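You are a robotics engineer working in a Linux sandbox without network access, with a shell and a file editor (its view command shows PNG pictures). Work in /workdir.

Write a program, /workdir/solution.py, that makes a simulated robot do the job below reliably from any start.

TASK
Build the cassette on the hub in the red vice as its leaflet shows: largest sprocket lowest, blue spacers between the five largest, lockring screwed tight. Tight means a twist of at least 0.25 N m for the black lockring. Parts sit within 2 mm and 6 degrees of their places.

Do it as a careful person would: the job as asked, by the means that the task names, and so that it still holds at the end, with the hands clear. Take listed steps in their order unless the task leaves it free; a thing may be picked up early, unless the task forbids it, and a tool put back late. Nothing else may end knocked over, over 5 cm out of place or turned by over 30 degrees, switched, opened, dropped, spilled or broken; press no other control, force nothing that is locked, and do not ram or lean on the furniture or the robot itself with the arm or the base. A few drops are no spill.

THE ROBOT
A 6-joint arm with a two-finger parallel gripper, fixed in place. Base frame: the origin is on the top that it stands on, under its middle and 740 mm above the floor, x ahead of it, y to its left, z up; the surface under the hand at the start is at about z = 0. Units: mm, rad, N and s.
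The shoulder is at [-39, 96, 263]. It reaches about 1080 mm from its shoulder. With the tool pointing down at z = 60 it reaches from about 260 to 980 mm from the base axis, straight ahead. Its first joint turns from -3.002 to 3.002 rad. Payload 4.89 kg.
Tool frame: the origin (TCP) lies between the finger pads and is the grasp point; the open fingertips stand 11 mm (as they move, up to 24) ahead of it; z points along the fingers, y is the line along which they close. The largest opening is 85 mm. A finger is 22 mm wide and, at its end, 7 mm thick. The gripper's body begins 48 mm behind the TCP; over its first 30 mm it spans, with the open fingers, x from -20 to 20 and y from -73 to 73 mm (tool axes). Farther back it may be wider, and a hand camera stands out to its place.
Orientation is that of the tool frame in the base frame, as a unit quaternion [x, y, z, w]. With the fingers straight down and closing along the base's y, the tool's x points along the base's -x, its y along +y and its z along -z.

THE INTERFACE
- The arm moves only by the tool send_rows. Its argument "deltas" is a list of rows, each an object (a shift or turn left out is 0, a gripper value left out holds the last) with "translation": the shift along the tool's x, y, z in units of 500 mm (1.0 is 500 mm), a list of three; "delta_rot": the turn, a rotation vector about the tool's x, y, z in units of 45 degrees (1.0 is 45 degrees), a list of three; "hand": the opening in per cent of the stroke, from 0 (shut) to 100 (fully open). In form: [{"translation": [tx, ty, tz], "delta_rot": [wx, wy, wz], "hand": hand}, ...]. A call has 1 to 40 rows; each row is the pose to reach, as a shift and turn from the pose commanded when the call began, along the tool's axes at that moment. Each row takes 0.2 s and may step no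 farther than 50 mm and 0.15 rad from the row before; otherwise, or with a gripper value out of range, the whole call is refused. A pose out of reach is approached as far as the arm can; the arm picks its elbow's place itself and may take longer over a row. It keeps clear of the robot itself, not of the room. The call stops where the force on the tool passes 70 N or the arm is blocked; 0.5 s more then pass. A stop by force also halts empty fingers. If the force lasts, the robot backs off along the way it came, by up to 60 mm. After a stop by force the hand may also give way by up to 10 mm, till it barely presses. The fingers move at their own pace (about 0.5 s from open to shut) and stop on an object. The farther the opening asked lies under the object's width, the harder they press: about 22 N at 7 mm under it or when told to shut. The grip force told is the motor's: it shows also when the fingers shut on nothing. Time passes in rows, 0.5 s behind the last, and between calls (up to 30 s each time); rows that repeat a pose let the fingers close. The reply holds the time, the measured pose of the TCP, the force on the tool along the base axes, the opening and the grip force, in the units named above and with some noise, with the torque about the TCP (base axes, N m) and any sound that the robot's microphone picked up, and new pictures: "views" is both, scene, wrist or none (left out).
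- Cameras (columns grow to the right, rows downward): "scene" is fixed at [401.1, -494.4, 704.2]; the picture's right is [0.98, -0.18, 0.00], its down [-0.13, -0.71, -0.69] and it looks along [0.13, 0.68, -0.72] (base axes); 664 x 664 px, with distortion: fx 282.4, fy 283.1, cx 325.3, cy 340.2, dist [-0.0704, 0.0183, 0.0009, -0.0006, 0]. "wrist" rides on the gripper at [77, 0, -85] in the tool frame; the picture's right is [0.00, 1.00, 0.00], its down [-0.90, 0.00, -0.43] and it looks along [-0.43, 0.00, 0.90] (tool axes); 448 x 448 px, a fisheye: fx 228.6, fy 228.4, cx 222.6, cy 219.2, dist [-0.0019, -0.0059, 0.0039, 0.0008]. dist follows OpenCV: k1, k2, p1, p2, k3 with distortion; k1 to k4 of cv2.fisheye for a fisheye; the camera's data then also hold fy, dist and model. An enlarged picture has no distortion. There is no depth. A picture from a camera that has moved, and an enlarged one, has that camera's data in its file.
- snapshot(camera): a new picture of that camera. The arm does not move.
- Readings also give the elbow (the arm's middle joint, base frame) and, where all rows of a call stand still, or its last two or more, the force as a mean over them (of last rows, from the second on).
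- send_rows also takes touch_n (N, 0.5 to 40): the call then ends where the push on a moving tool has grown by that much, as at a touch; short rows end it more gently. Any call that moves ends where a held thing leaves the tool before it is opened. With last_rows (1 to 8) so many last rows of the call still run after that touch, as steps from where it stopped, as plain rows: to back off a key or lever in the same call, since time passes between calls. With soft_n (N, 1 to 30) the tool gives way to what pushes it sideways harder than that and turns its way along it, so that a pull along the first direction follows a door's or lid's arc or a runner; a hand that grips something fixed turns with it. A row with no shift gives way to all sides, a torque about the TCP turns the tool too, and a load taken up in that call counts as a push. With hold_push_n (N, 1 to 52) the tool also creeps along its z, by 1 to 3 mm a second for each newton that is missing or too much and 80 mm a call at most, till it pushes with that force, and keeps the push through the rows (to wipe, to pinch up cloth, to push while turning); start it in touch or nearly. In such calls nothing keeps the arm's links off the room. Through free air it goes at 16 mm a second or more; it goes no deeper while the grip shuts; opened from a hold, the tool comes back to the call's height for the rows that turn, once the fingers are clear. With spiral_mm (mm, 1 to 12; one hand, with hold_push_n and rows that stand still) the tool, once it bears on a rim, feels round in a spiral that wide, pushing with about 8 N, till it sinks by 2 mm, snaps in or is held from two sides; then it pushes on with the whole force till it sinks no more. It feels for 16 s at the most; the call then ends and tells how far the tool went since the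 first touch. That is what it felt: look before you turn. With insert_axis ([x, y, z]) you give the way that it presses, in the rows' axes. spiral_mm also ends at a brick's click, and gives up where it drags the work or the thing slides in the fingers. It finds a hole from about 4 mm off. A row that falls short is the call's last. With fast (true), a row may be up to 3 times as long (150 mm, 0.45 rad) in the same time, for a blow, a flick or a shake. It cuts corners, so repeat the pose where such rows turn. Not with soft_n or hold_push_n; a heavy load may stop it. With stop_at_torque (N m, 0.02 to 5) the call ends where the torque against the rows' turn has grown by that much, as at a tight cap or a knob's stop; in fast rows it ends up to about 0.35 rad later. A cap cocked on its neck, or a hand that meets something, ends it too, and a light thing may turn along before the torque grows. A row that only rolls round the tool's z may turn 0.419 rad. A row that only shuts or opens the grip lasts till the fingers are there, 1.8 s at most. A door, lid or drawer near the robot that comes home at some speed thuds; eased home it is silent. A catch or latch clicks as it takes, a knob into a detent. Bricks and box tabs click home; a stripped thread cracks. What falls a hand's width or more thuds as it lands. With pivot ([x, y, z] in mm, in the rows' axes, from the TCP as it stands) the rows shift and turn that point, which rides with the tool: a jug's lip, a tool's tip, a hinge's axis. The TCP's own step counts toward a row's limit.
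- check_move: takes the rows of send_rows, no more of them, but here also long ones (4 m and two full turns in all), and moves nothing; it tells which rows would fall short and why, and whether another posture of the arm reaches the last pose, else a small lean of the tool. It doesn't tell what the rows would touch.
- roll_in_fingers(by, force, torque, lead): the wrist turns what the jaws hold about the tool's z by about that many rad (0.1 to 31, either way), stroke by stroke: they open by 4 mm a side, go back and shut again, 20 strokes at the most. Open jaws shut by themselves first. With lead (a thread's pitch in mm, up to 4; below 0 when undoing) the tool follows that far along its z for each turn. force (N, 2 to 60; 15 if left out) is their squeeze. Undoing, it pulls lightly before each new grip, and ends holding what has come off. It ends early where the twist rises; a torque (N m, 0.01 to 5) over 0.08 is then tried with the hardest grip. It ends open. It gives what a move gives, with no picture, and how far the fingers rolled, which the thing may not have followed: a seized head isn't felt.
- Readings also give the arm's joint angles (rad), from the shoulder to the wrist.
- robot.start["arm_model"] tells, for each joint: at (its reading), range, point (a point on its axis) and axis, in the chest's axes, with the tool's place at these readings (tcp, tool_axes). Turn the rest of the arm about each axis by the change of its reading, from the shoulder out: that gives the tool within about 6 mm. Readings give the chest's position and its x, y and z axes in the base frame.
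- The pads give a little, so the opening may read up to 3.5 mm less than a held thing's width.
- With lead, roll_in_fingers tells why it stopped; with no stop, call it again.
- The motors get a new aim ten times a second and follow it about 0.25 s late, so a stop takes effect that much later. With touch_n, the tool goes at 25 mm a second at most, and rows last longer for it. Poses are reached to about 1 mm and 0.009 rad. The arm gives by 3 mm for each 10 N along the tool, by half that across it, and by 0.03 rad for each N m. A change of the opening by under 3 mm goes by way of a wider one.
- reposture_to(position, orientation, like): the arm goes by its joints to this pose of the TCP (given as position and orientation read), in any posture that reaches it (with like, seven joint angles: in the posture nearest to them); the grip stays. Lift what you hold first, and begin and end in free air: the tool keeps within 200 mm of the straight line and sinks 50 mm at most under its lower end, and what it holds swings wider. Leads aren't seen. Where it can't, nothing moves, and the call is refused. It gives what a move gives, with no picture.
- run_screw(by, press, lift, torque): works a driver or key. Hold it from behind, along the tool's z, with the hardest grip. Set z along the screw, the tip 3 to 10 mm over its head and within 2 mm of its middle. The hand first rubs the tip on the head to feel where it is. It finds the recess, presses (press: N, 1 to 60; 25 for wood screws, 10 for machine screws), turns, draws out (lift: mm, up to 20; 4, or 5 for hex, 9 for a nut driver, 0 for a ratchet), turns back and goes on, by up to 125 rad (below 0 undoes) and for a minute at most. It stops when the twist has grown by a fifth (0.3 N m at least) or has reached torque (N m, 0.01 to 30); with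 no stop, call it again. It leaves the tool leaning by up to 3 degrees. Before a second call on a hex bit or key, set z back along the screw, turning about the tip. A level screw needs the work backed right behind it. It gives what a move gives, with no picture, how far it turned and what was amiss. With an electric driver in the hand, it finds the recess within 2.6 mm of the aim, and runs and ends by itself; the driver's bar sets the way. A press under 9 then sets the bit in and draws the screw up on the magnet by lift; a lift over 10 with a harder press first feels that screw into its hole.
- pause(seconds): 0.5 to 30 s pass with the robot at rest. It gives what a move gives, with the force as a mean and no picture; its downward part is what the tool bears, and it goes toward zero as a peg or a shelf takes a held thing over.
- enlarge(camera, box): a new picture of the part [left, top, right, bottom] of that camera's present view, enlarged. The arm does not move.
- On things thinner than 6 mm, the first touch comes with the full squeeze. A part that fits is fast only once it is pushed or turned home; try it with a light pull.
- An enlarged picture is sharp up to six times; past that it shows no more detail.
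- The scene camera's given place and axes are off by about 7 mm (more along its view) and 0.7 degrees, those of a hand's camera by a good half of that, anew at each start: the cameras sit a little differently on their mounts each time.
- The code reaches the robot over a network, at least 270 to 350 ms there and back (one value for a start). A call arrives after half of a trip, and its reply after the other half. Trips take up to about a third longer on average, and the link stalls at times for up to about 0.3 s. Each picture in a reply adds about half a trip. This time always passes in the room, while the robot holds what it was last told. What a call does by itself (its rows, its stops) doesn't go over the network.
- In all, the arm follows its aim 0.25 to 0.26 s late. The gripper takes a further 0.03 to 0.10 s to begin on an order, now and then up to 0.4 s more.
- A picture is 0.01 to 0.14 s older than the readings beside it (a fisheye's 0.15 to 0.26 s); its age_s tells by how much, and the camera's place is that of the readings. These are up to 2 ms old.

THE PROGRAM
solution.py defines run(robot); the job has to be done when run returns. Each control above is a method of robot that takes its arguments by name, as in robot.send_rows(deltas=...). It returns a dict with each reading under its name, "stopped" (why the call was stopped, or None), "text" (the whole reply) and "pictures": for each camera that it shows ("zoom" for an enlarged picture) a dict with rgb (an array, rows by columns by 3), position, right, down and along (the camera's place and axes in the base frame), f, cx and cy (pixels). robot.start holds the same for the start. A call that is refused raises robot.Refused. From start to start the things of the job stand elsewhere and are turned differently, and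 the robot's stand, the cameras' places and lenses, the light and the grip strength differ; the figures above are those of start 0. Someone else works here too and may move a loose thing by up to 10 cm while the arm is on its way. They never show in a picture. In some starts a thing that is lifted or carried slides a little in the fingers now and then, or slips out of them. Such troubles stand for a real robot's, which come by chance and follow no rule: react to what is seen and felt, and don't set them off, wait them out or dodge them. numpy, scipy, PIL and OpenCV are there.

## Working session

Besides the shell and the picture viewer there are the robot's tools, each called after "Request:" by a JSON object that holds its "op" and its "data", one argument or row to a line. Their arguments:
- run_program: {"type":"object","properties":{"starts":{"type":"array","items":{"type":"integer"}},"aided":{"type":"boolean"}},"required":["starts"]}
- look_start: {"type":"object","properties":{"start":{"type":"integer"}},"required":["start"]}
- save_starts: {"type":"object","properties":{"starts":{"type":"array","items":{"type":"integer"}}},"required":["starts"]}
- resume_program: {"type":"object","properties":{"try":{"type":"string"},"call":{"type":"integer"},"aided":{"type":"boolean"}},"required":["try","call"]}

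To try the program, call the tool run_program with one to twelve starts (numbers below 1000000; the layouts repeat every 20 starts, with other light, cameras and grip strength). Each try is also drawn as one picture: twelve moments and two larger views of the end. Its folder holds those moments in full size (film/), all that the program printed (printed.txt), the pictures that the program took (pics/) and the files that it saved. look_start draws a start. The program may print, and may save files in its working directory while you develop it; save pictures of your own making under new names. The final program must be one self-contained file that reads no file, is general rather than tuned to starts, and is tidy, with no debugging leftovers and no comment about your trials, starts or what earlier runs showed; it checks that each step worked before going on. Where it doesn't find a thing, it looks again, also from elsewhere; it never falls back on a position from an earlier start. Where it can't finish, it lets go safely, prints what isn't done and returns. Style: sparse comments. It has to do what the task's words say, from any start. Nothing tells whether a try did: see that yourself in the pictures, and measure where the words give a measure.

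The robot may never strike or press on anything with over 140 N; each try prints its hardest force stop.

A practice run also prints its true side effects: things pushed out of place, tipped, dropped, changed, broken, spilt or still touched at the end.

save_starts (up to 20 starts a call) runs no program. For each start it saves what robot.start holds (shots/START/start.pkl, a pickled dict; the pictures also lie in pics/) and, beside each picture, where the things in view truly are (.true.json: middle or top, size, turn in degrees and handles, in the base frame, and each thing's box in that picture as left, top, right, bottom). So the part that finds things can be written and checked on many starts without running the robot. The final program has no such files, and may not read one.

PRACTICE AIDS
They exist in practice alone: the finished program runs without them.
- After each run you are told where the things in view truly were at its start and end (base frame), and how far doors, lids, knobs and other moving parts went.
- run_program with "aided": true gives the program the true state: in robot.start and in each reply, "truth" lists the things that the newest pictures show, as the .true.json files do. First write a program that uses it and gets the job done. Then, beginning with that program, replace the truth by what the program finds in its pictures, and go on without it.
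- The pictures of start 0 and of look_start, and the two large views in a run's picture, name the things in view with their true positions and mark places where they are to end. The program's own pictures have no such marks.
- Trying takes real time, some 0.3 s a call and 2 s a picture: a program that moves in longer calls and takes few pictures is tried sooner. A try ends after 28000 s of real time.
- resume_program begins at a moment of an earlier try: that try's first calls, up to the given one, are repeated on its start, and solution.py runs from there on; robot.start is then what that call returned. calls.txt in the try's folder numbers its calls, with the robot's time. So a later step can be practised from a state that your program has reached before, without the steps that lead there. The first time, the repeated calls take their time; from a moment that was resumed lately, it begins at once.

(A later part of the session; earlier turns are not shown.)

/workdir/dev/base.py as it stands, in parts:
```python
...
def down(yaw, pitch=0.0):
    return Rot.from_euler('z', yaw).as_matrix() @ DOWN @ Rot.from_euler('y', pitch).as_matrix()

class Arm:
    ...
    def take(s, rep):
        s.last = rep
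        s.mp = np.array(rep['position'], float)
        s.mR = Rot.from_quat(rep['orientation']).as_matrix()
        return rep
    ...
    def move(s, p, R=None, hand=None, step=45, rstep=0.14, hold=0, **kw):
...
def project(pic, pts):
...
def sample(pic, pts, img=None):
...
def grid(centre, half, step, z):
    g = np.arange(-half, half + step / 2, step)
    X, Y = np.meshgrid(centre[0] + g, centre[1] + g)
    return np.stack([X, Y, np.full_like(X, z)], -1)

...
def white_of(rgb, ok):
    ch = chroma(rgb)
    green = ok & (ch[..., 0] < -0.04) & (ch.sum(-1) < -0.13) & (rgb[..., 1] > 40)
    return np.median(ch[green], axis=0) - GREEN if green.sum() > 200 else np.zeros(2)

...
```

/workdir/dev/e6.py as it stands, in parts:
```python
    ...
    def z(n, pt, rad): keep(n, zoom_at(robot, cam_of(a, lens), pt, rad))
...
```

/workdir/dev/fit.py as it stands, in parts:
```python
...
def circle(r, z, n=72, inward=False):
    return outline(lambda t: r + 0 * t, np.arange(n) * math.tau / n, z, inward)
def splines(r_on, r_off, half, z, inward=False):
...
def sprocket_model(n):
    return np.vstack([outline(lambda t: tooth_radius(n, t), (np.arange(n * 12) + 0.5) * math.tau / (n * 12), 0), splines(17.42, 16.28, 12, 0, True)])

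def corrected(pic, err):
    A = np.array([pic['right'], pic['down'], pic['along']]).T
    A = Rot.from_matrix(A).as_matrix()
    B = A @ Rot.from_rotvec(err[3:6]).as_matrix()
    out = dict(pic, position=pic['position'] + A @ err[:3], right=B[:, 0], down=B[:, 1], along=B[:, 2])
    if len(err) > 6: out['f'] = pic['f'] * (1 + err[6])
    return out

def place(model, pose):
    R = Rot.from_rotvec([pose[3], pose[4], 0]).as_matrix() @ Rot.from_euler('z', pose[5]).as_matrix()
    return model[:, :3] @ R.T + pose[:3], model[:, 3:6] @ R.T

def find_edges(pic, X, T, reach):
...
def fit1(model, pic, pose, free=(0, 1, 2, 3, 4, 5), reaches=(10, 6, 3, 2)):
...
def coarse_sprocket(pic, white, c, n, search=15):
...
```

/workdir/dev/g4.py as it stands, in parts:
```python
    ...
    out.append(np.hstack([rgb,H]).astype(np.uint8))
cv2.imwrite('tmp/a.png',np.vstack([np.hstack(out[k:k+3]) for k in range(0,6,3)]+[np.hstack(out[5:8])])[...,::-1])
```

```bash
cd /workdir; cat > dev/g6.py <<'EOF'
exec(open('dev/base.py').read()); exec(open('dev/fit.py').read())
np.set_printoptions(suppress=True,linewidth=200)
def load(s): return pickle.load(open(f'runs/007_start{s}/P.pkl','rb'))
T18={0:(396,68,-13),2:(249,405,45),3:(380,107,-1),12:(282,416,56),8:(431,27,27),15:(396,96,11)}
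ERR={}
for s,(x,y,yaw) in T18.items():
    P=load(s); white=white_of(*sample(P['ov0'],grid((x,y),300,2,0)))
    M=sprocket_model(18); obs=[]
    for k in range(6):
        pic=P[f'cal{k}']
        c=coarse_sprocket(pic,white,[x,y,16],18)
        pose,q,med=fit1(M,pic,[*c,0,0,math.radians(yaw)],reaches=(12,8,5,3,2,2))
        obs.append((pic,*find_edges(pic,*place(M,pose),2)))
    for mode in ['cam','tcp']:
        def res(p,split=False):
            out=[]
            for k,(pic,q,n,ok) in enumerate(obs):
                if mode=='tcp': pic=dict(pic,position=pic['tcp']+pic['R']@[77,0,-84.2])
                pic=dict(pic,position=pic['position']+p[12+3*k:15+3*k])
                out.append(((project(corrected(pic,p[6:12]),place(M[ok],p[:6])[0])-q[ok])*n[ok]).sum(1))
            return out if split else np.concatenate(out+[p[6:9]/3,p[9:12]/0.007,p[12:]/0.15])
        sol=least_squares(res,[x,y,16,0,0,math.radians(yaw)]+[0]*24,x_scale='jac')
        print(s,mode,sol.x[:3].round(2),np.degrees(sol.x[3:6]).round(2),'err',sol.x[6:9].round(2),np.degrees(sol.x[9:12]).round(2),[round(float(np.median(np.abs(r))),2) for r in res(sol.x,True)],'posnoise',sol.x[12:].reshape(6,3).std(0).round(2))
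        if mode=='cam': ERR[s]=sol.x[6:12]
pickle.dump(ERR,open('tmp/err.pkl','wb'))
EOF
python3 dev/g6.py
```

```text
0 cam [396.49  67.92  16.13] [  0.15   0.72 -13.76] err [-7.11  0.04 -5.62] [-0.21  0.3   0.18] [0.13, 0.15, 0.38, 0.18, 0.15, 0.12] posnoise [0.14 0.08 0.15]
0 tcp [396.05  68.06  15.26] [  0.14   0.68 -13.63] err [-7.09 -0.33 -4.83] [-0.24  0.32  0.05] [0.13, 0.15, 0.4, 0.19, 0.14, 0.13] posnoise [0.09 0.13 0.18]
2 cam [249.63 404.53  14.97] [-0.7   0.42 45.41] err [ 1.21 -4.02 -1.03] [ 0.1  -0.16 -0.09] [0.16, 0.09, 0.15, 0.14, 0.18, 0.12] posnoise [0.21 0.12 0.21]
2 tcp [249.61 405.    15.64] [-0.66  0.42 45.49] err [ 1.06 -4.23 -1.51] [-0.   -0.09 -0.15] [0.15, 0.09, 0.14, 0.17, 0.18, 0.11] posnoise [0.14 0.12 0.21]
3 cam [379.43 107.12  14.82] [ 0.07  0.83 -0.63] err [1.42 0.5  7.24] [-0.17 -0.27  0.06] [0.11, 0.07, 0.13, 0.14, 0.11, 0.09] posnoise [0.08 0.1  0.08]
3 tcp [379.33 107.59  14.78] [ 0.15  0.83 -0.6 ] err [1.43 0.25 7.52] [-0.28 -0.24  0.04] [0.13, 0.08, 0.17, 0.15, 0.13, 0.12] posnoise [0.25 0.15 0.21]
12 cam [282.24 416.12  15.89] [-0.69  0.44 55.89] err [ 1.59 -4.23 -1.43] [-0.29  0.12  0.05] [0.11, 0.08, 0.18, 0.11, 0.13, 0.07] posnoise [0.13 0.24 0.17]
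12 tcp [282.09 416.57  17.14] [-0.66  0.46 55.91] err [ 1.6  -3.84 -2.29] [-0.33  0.15  0.04] [0.11, 0.09, 0.18, 0.1, 0.13, 0.07] posnoise [0.24 0.33 0.18]
8 cam [430.59  26.55  15.7 ] [-0.46  0.8  27.15] err [ 1.71  0.95 -3.16] [-0.14 -0.24  0.06] [0.15, 0.1, 0.14, 0.13, 0.17, 0.1] posnoise [0.14 0.09 0.16]
8 tcp [430.28  26.64  14.99] [-0.48  0.75 27.24] err [ 1.51  0.99 -2.34] [-0.15 -0.22 -0.02] [0.12, 0.11, 0.15, 0.14, 0.16, 0.1] posnoise [0.19 0.13 0.21]
15 cam [396.08  96.51  15.3 ] [-0.27  0.75 11.28] err [ 2.48 -1.67 -1.7 ] [ 0.48 -0.03 -0.11] [0.17, 0.11, 0.16, 0.16, 0.18, 0.27] posnoise [0.05 0.15 0.26]
15 tcp [396.06  96.44  15.67] [-0.23  0.75 11.3 ] err [ 2.34 -1.62 -1.75] [ 0.4  -0.01 -0.13] [0.16, 0.13, 0.17, 0.16, 0.17, 0.26] posnoise [0.24 0.11 0.24]
```

```bash
cd /workdir; cat > dev/g7.py <<'EOF'
exec(open('dev/base.py').read()); exec(open('dev/fit.py').read())
np.set_printoptions(suppress=True,linewidth=200)
def load(s): return pickle.load(open(f'runs/007_start{s}/P.pkl','rb'))
ERR=pickle.load(open('tmp/err.pkl','rb'))
s=0
P={k:corrected(p,ERR[s]) for k,p in load(s).items()}
# top view fit of splines: gives x,y,z,yaw for assumed radius
M=splines(17.1,15.95,8,0)
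for k in ['hubt0','hubt1']:
    best=max((fit1(M,P[k],[649.3+dx,258.3+dy,132,0,0,0],free=(0,1,2,5),reaches=(8,5,3,2)) for dx in (-1,0,1) for dy in (-1,0,1)),key=lambda r:r[1]); print(best)
H=best[0]
out=[]
for k in ['hubs0','hubs1']:
    pic=P[k]
    d=pic['position'][:2]-H[:2]; d/=np.linalg.norm(d); e=np.array([-d[1],d[0]])
    for plane in ['across']:
        u=np.arange(-34,34,0.1); z=np.arange(160,80,-0.1)
        pts=np.stack([H[0]+e[0]*u[None]+0*z[:,None],H[1]+e[1]*u[None]+0*z[:,None],z[:,None]+0*u],-1)
        im=np.clip(sample(pic,pts)[0]**0.7*6,0,255).astype(np.uint8)
        for zz in range(80,160,5):
            y=int((160-zz)*10); cv2.line(im,(0,y),(679,y),(255,255,0) if zz%10==0 else (0,160,160),1); cv2.putText(im,str(zz),(0,y),0,0.4,(255,0,0))
        for uu in range(-30,31,10): cv2.line(im,(340+uu*10,0),(340+uu*10,800),(0,255,0),1)
        out.append(im)
cv2.imwrite('tmp/a.png',np.hstack(out)[...,::-1])
EOF
python3 dev/g7.py
```

```text
(array([650.47909241, 258.16914014, 133.00482273,   0.        ,   0.        ,  -0.03734559]), np.float64(0.42857142857142855), np.float64(0.20398176066180662))
(array([648.5798458 , 258.16571917, 141.07999029,   0.        ,   0.        ,  -0.01268774]), np.float64(0.373015873015873), np.float64(0.47679927148501605))
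```

View /workdir/tmp/a.png

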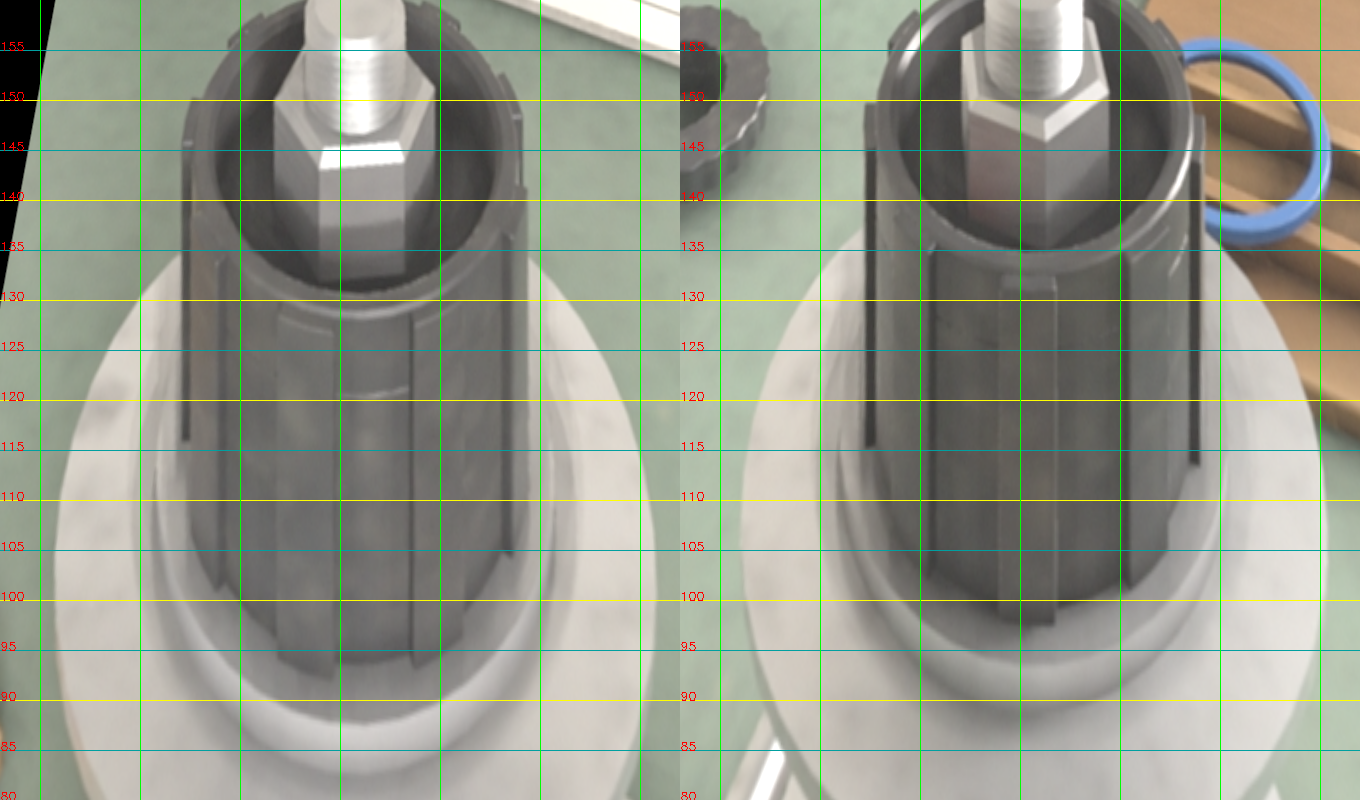

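```bash
cd /workdir; cat > dev/g8.py <<'EOF'
exec(open('dev/base.py').read()); exec(open('dev/fit.py').read())
np.set_printoptions(suppress=True,linewidth=200)
def load(s): return pickle.load(open(f'runs/007_start{s}/P.pkl','rb'))
ERR=pickle.load(open('tmp/err.pkl','rb'))
def facing(M,pose,pic):
    X,T=place(M,pose); n=np.stack([T[:,1],-T[:,0]],-1)
    return ((pic['position'][:2]-X[:,:2])*n).sum(1)>0
def dark_centre(pic,c,z):
    pts=grid(c,45,0.5,z); g=np.log(sample(pic,pts)[0].mean(-1)+5).astype(np.float32)
    q=grid((0,0),20,0.5,0); r=np.hypot(q[...,0],q[...,1])
    a=(r>10)&(r<15.5); b=(r>17.5)&(r<20); t=b/b.sum()-a/a.sum()
    m=cv2.matchTemplate(g,t.astype(np.float32),cv2.TM_CCORR); j,i=np.unravel_index(m.argmax(),m.shape)
    return pts[j+40,i+40],m.max()
def hubparts(d):
    return dict(top=splines(d[0],d[1],8,0), low=splines(d[0],d[1],8,d[2]), sh=circle(d[3],d[2]), fl=circle(d[4],d[5]), ax=circle(d[6],d[7],36))
for s,c,yaw in [(0,(650,260),0),(2,(280,645),45),(3,(596,305),0),(12,(280,643),45),(8,(598,257),0),(15,(606,259),0)]:
    P={k:corrected(p,ERR[s]) for k,p in load(s).items()}
    c,sc=dark_centre(P['hubt0'],c,146)
    d=[17.0,15.9,-33.5,19.3,29,-38.5,4.2,14]
    M=hubparts(d)['top']
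    pose,q,med=max((fit1(M,P['hubt0'],[*c,0,0,math.radians(y)],free=(0,1,2,5),reaches=(6,4,3,2)) for y in range(yaw-20,yaw+20,10)),key=lambda r:r[1])
    x=np.r_[pose[[0,1,2,5]],d]
    for reach in (8,5,3,2,2):
        obs=[]; pose=np.array([*x[:3],0,0,x[3]])
        for k in ['hubt0','hubt1','hubs0','hubs1','hubs2','hubs3']:
            pic=P[k]
            for nm,M in hubparts(x[4:]).items():
                f=facing(M,pose,pic); X,_=place(M,pose)
                dd=pic['position'][:2]-pose[:2]; dd/=np.linalg.norm(dd); along=(X[:,:2]-pose[:2])@dd; side=np.abs((X[:,:2]-pose[:2])@[-dd[1],dd[0]])
                top=k[3]=='t'
                use={'top':~f if top else (along<-5),'low':f&(not top)&(along>6),'sh':(along>5)&(not top),'fl':np.full(len(M),True) if top else (along>0)|(side>22),'ax':np.full(len(M),True)}[nm]
                qq,n,ok=find_edges(pic,*place(M,pose),reach); obs.append((k,nm,qq,n,ok&use))
        def res(x,split=False):
            pose=np.array([*x[:3],0,0,x[3]]); H=hubparts(x[4:])
            out=[((project(P[k],place(H[nm][ok],pose)[0])-qq[ok])*n[ok]).sum(1) for k,nm,qq,n,ok in obs]
            return out if split else np.concatenate(out)
        x=least_squares(res,x,loss='cauchy',f_scale=1,x_scale='jac').x
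    print(s,round(float(sc),2),round(q,2),x[:3].round(2),np.degrees(x[3]).round(2),x[4:].round(2),np.median(np.abs(res(x))).round(2))
    for nm,z0,init in [('sp',17,[20.5,17.6,-3]),('lock',13,[20.5,10,-13])]:
        pic=P[nm]; c=np.array(pic['true']['centre'],float); zt=pic['true']['foot_top_z'][1]; c[2]=zt
        x=np.r_[c[:2],init[:2]]
        for reach in (8,5,3,2):
            pose=np.r_[x[:2],zt,0,0,0]
            def mk(x):
                M=np.vstack([circle(x[2],0),circle(x[3],0,inward=True)]); M[facing(M,pose,pic),2]=init[2]; return M
            qq,n,ok=find_edges(pic,*place(mk(x),pose),reach)
            x=least_squares(lambda x:((project(pic,place(mk(x)[ok],np.r_[x[:2],zt,0,0,0])[0])-qq[ok])*n[ok]).sum(1),x,loss='cauchy').x
        print('    ',nm,c,x.round(2))
EOF
python3 dev/g8.py
```

```text
0 1.13 0.82 [650.48 257.69 147.68] -0.39 [ 17.37  16.09 -32.24  19.18  28.84 -34.06   4.31  13.71] 0.77
     sp [874. 268.  17.] [874.81 268.27  20.81  17.61]
     lock [755. 385.  13.] [756.36 385.24  20.27  11.07]
2 1.1 0.83 [277.02 641.65 147.07] 44.69 [ 17.06  16.25 -32.29  19.54  29.18 -36.31   4.13  13.18] 0.72
     sp [462. 707.  17.] [462.62 706.83  20.71  17.63]
     lock [324. 764.  13.] [324.28 763.81  20.18  11.06]
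3 1.1 0.8 [600.32 307.62 146.58] 0.54 [ 17.09  16.08 -32.51  19.38  29.21 -36.37   4.13  13.07] 0.81
     sp [825. 338.  17.] [824.88 338.01  20.7   17.56]
     lock [659. 393.  13.] [659.36 392.83  20.08  11.03]
12 1.07 0.87 [276.62 641.46 147.83] 44.58 [ 17.1   16.1  -33.41  19.12  29.   -35.16   4.12  13.58] 0.88
     sp [469. 730.  17.] [469.6  729.87  20.84  17.67]
     lock [352. 751.  13.] [352.37 750.19  20.35  11.08]
8 1.07 0.79 [598.79 258.09 147.85] 0.05 [ 17.03  15.96 -30.01  19.38  28.92 -35.03   3.98  13.22] 0.7
     sp [829. 251.  17.] [829.17 251.14  20.76  17.6 ]
     lock [717. 359.  13.] [716.19 358.92  20.23  11.27]
15 1.0 0.8 [600.09 257.94 147.57] -0.84 [ 17.04  15.99 -34.17  18.83  28.72 -34.2    3.98  12.9 ] 0.74
     sp [804. 287.  17.] [804.85 287.02  20.77  17.64]
     lock [679. 380.  13.] [679.16 380.22  20.49  11.09]
```

```bash
cd /workdir; python3 - <<'EOF'
s=open('dev/g8.py').read()
s=s.replace("x=np.r_[pose[[0,1,2,5]],d]","x=np.r_[pose[[0,1,2,5]],d,np.zeros(18)]; KS=['hubt0','hubt1','hubs0','hubs1','hubs2','hubs3']\n    cam=lambda k,x: dict(P[k],position=P[k]['position']+x[12+3*KS.index(k):15+3*KS.index(k)])")
s=s.replace("            pic=P[k]\n            for nm,M","            pic=cam(k,x)\n            for nm,M")
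s=s.replace("project(P[k],place(H","project(cam(k,x),place(H").replace("else np.concatenate(out)","else np.concatenate(out+[x[12:]/0.2])")
s=s.replace("x[4:].round(2),np.median","x[4:12].round(2),np.median").replace("-33.5,19.3,29,-38.5,4.2,14","-32.4,19.3,29,-36,4.1,13.2").replace("(8,5,3,2,2):\n        obs","(5,4,3,2,2):\n        obs")
s=s[:s.index("    for nm,z0,init")]+'''
    print('    ',{nm:round(float(np.median(np.abs(np.concatenate([r for r,o in zip(res(x,True),obs) if o[1]==nm])))),2) for nm in hubparts(d)})
    if s==3:
        out=[]
        for k in ['hubt0','hubs0','hubs2']:
            im=cv2.resize(P[k]['rgb'],None,fx=1.4,fy=1.4,interpolation=cv2.INTER_CUBIC)
            for kk,nm,qq,n,ok in obs:
                if kk==k:
                    for u,v in project(cam(k,x),place(hubparts(x[4:])[nm][ok],pose)[0]): cv2.circle(im,(int(round((u+.5)*1.4-.5)),int(round((v+.5)*1.4-.5))),1,(255,0,0),-1)
            out.append(im)
        cv2.imwrite('tmp/a.png',np.hstack(out)[...,::-1])
'''
open('dev/g9.py','w').write(s)
EOF
python3 dev/g9.py
```

```text
0 1.13 0.82 [650.48 257.59 148.02] -0.38 [ 17.04  16.   -29.31  19.33  28.81 -34.29   3.95  12.99] 0.21
     {'top': 0.24, 'low': 0.2, 'sh': 0.2, 'fl': 0.17, 'ax': 0.2}
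2 1.1 0.83 [276.76 641.41 147.59] 45.02 [ 17.06  15.99 -32.4   19.33  28.75 -34.28   3.95  12.99] 0.26
     {'top': 0.23, 'low': 0.91, 'sh': 0.79, 'fl': 0.19, 'ax': 0.18}
3 1.1 0.8 [599.93 307.66 147.08] 0.25 [ 17.03  15.97 -29.31  19.39  28.77 -34.36   3.96  12.9 ] 0.26
     {'top': 0.25, 'low': 0.27, 'sh': 0.34, 'fl': 0.21, 'ax': 0.32}
12 1.07 0.87 [276.66 641.66 147.42] 44.82 [ 17.11  16.04 -29.4   19.48  28.91 -34.47   3.97  12.99] 0.19
     {'top': 0.2, 'low': 0.21, 'sh': 0.32, 'fl': 0.16, 'ax': 0.19}
8 1.07 0.79 [598.86 258.09 147.43] 0.15 [ 17.1   16.04 -29.36  19.47  28.89 -34.41   3.98  13.  ] 0.24
     {'top': 0.27, 'low': 0.18, 'sh': 0.29, 'fl': 0.21, 'ax': 0.25}
15 1.0 0.8 [600.41 257.92 147.26] -0.24 [ 17.03  15.95 -32.18  19.39  28.8  -34.3    3.97  13.02] 0.27
     {'top': 0.27, 'low': 1.17, 'sh': 0.79, 'fl': 0.18, 'ax': 0.17}
```

View /workdir/tmp/a.png

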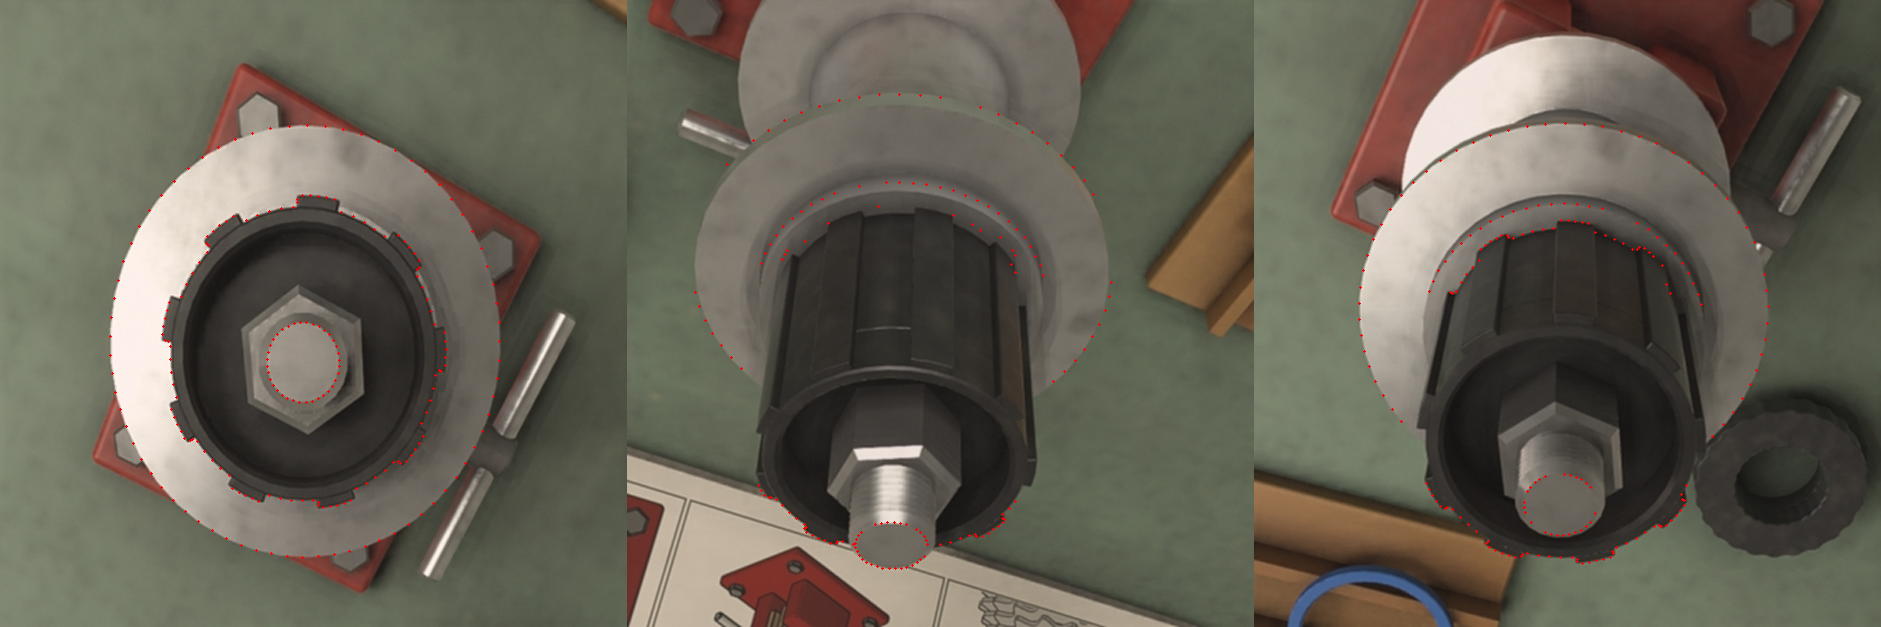

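```bash
cd /workdir
cat > dev/e7.py <<'EOF'
def run(robot):
    a = Arm(robot); P = {}
    sc = robot.start['pictures']['scene']
    for n, yaw, h in [('f100', 1.45, 100), ('f75', 1.45, 75), ('f55', 1.45, 55), ('side', -0.12, 75)]:
        a.move([450, -120, 470], down(yaw), hand=h, hold=3)
        uv = project(sc, a.mp + [0, 0, 80])
        P[n] = robot.enlarge(camera='scene', box=[int(uv[0] - 105), int(uv[1] - 105), int(uv[0] + 105), int(uv[1] + 105)])['pictures']['zoom']
        P[n]['tcp'] = a.mp; P[n]['R'] = a.mR; P[n]['gap'] = a.last['finger_gap']
    pickle.dump(P, open('P.pkl', 'wb'))
    a.move([480, 400, 200], down(0.7))
    for h in [100, 87, 72, 59, 48, 0]:
        a.move([480, 400, 30], down(0.7), hand=h, hold=3)
        r = a.move(a.p + [0, 0, -25], step=1, touch_n=4)
        r2 = a.take(robot.pause(seconds=1))
        print(h, r['finger_gap'], r['position'], r['contact_force'], r2['position'], r2['contact_force'], r['stopped'], r['time'])
    print(r['text'])
    a.move([480, 400, 60], down(0.7))
EOF
cat dev/base.py dev/e7.py > solution.py
```

```text
(no output)
```

Request:
{"op": "run_program", "data": {
  "starts": [2]
}}

```text
start 2: the program ran to its end; ended at 64 s after 28 calls; force stops 0; side effects: none; picture: runs/008_start2/film.png
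truly, at the start (base frame, mm): eighteen-tooth sprocket middle [249.0, 405.0, 15.0], turned 45.0 degrees; sprocket spacer middle [383.0, 676.0, 15.0], turned 18.0 degrees; seventeen-tooth sprocket middle [174.0, 479.0, 15.0], turned 45.0 degrees; sprocket spacer middle [509.0, 565.0, 15.0], turned 18.0 degrees; sixteen-tooth sprocket middle [101.0, 551.0, 15.0], turned 45.0 degrees; sprocket spacer middle [486.0, 636.0, 15.0], turned 18.0 degrees; fifteen-tooth sprocket middle [319.0, 476.0, 15.0], turned 45.0 degrees; sprocket spacer middle [462.0, 707.0, 15.0], turned 18.0 degrees; fourteen-tooth sprocket middle [245.0, 550.0, 15.0], turned 45.0 degrees; thirteen-tooth sprocket middle [171.0, 622.0, 16.0], turned 45.0 degrees; twelve-tooth sprocket middle [425.0, 547.0, 16.0], turned 18.0 degrees; black lockring middle [324.0, 764.0, 7.0], turned 107.0 degrees; sprocket rest middle [210.0, 514.0, 7.0], turned 45.0 degrees; spacer rest middle [445.0, 623.0, 7.0], turned 18.0 degrees; gear ring middle [15.0, 380.0, 15.0], turned 45.0 degrees; planet cage middle [79.0, 316.0, 14.0], turned 45.0 degrees
truly, at the end (base frame, mm): eighteen-tooth sprocket middle [249.0, 405.0, 15.0], turned 45.0 degrees; sprocket spacer middle [383.0, 676.0, 15.0], turned 18.0 degrees; seventeen-tooth sprocket middle [174.0, 479.0, 15.0], turned 45.0 degrees; sixteen-tooth sprocket middle [101.0, 551.0, 15.0], turned 45.0 degrees; sprocket spacer middle [486.0, 636.0, 15.0], turned 18.0 degrees; fifteen-tooth sprocket middle [319.0, 476.0, 15.0], turned 45.0 degrees; sprocket spacer middle [462.0, 707.0, 15.0], turned 18.0 degrees; fourteen-tooth sprocket middle [245.0, 550.0, 15.0], turned 45.0 degrees; thirteen-tooth sprocket middle [171.0, 622.0, 16.0], turned 45.0 degrees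; twelve-tooth sprocket middle [425.0, 547.0, 16.0], turned 18.0 degrees; black lockring middle [324.0, 764.0, 7.0], turned 107.0 degrees; spacer rest middle [445.0, 623.0, 7.0], turned 18.0 degrees; sprocket rest middle [210.0, 514.0, 7.0], turned 45.0 degrees; chain box middle [729.0, 656.0, 14.0], turned 138.0 degrees; puncture kit middle [648.0, 751.0, 11.0], turned 131.0 degrees; planet cage middle [79.0, 316.0, 14.0], turned 45.0 degrees
got [480.0, 400.1, 14.7]
87 74.4 [480.0, 400.1, 14.7] [-0.2, -1.4, 0.2] [480.0, 400.1, 14.7] [-0.5, -1.4, 0.4] stopped in row 17: the force on the tool changed by as much as was asked; the commanded pose now lies on the row's line, as far along as the tool got 33.8
SHORT stopped in row 15: the force on the tool changed by as much as was asked; the commanded pose now lies on the row's line, as far along as the tool got [479.7, 400.1, 18.6]
72 61.7 [479.7, 400.1, 18.6] [0.1, -1.1, 0.9] [479.7, 400.1, 18.6] [-0.2, 0.7, 0.4] stopped in row 15: the force on the tool changed by as much as was asked; the commanded pose now lies on the row's line, as far along as the tool got 41.1
SHORT stopped in row 11: the force on the tool changed by as much as was asked; the commanded pose now lies on the row's line, as far along as the tool got [480.7, 400.1, 21.0]
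59 50.2 [480.7, 400.1, 21.0] [-0.4, 0.2, 0.3] [480.7, 400.2, 21.0] [-0.5, -1.0, -0.1] stopped in row 11: the force on the tool changed by as much as was asked; the commanded pose now lies on the row's line, as far along as the tool got 48.3
SHORT stopped in row 9: the force on the tool changed by as much as was asked; the commanded pose now lies on the row's line, as far along as the tool got [479.2, 399.5, 22.3]
48 40.9 [479.2, 399.5, 22.3] [0.8, -0.1, -0.4] [479.2, 399.5, 22.3] [0.5, -1.3, 0.4] stopped in row 9: the force on the tool changed by as much as was asked; the commanded pose now lies on the row's line, as far along as the tool got 54.7
SHORT stopped in row 8: the force on the tool changed by as much as was asked; the commanded pose now lies on the row's line, as far along as the tool got [480.8, 400.1, 23.8]
0 0.1 [480.8, 400.1, 23.8] [-0.1, 0.0, 0.5] [480.8, 400.1, 23.8] [-0.1, 0.7, 0.3] stopped in row 8: the force on the tool changed by as much as was asked; the commanded pose now lies on the row's line, as far along as the tool got 60.8
time: 60.8
position: [480.8, 400.1, 23.8]
orientation: [-0.344, 0.939, 0.0, 0.0]
contact_force: [-0.1, 0.0, 0.5]
torque: [0.02, -0.02, -0.01]
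finger_gap: 0.1
grip_force: 18.6
joint angles: [0.527, 0.656, 0.0, 1.934, 2.59, 1.571, -0.173]
elbow: [280.7, 136.8, 600.7]
joints allow a turn about the tool's z of: [3.142, -2.793]
chest position: [-0.1, 0.1, 262.8]
chest axes: [[1.0, 0.0, 0.0], [0.0, 1.0, 0.0], [0.0, 0.0, 1.0]]
stopped in row 8: the force on the tool changed by as much as was asked; the commanded pose now lies on the row's line, as far along as the tool got
```

```bash
cd /workdir; cat > dev/g10.py <<'EOF'
exec(open('dev/base.py').read())
import glob
P=pickle.load(open(sorted(glob.glob('runs/*_start2/P.pkl'))[-1],'rb'))
out=[]
for k,pic in P.items():
    e=pic['R'][:,0 if k=='side' else 1]
    u=np.arange(-110,110,0.5); z=np.arange(200,-40,-0.5)
    pts=pic['tcp']+u[None,:,None]*e+z[:,None,None]*np.array([0,0,1.])
    im=np.clip(sample(pic,pts)[0]**0.6*11,0,255).astype(np.uint8)
    for zz in range(-40,200,20):
        y=(200-zz)*2; cv2.line(im,(0,y),(440,y),(255,255,0),1); cv2.putText(im,str(zz),(0,y),0,0.4,(255,0,0))
    for uu in range(-100,101,20): cv2.line(im,(220+uu*2,0),(220+uu*2,480),(0,255,0) if uu else (255,0,0),1)
    out.append(im); print(k,pic['gap'])
cv2.imwrite('tmp/a.png',np.hstack(out)[...,::-1])
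EOF
python3 dev/g10.py
```

```text
f100 85.3
f75 63.9
f55 47.2
side 63.8
```

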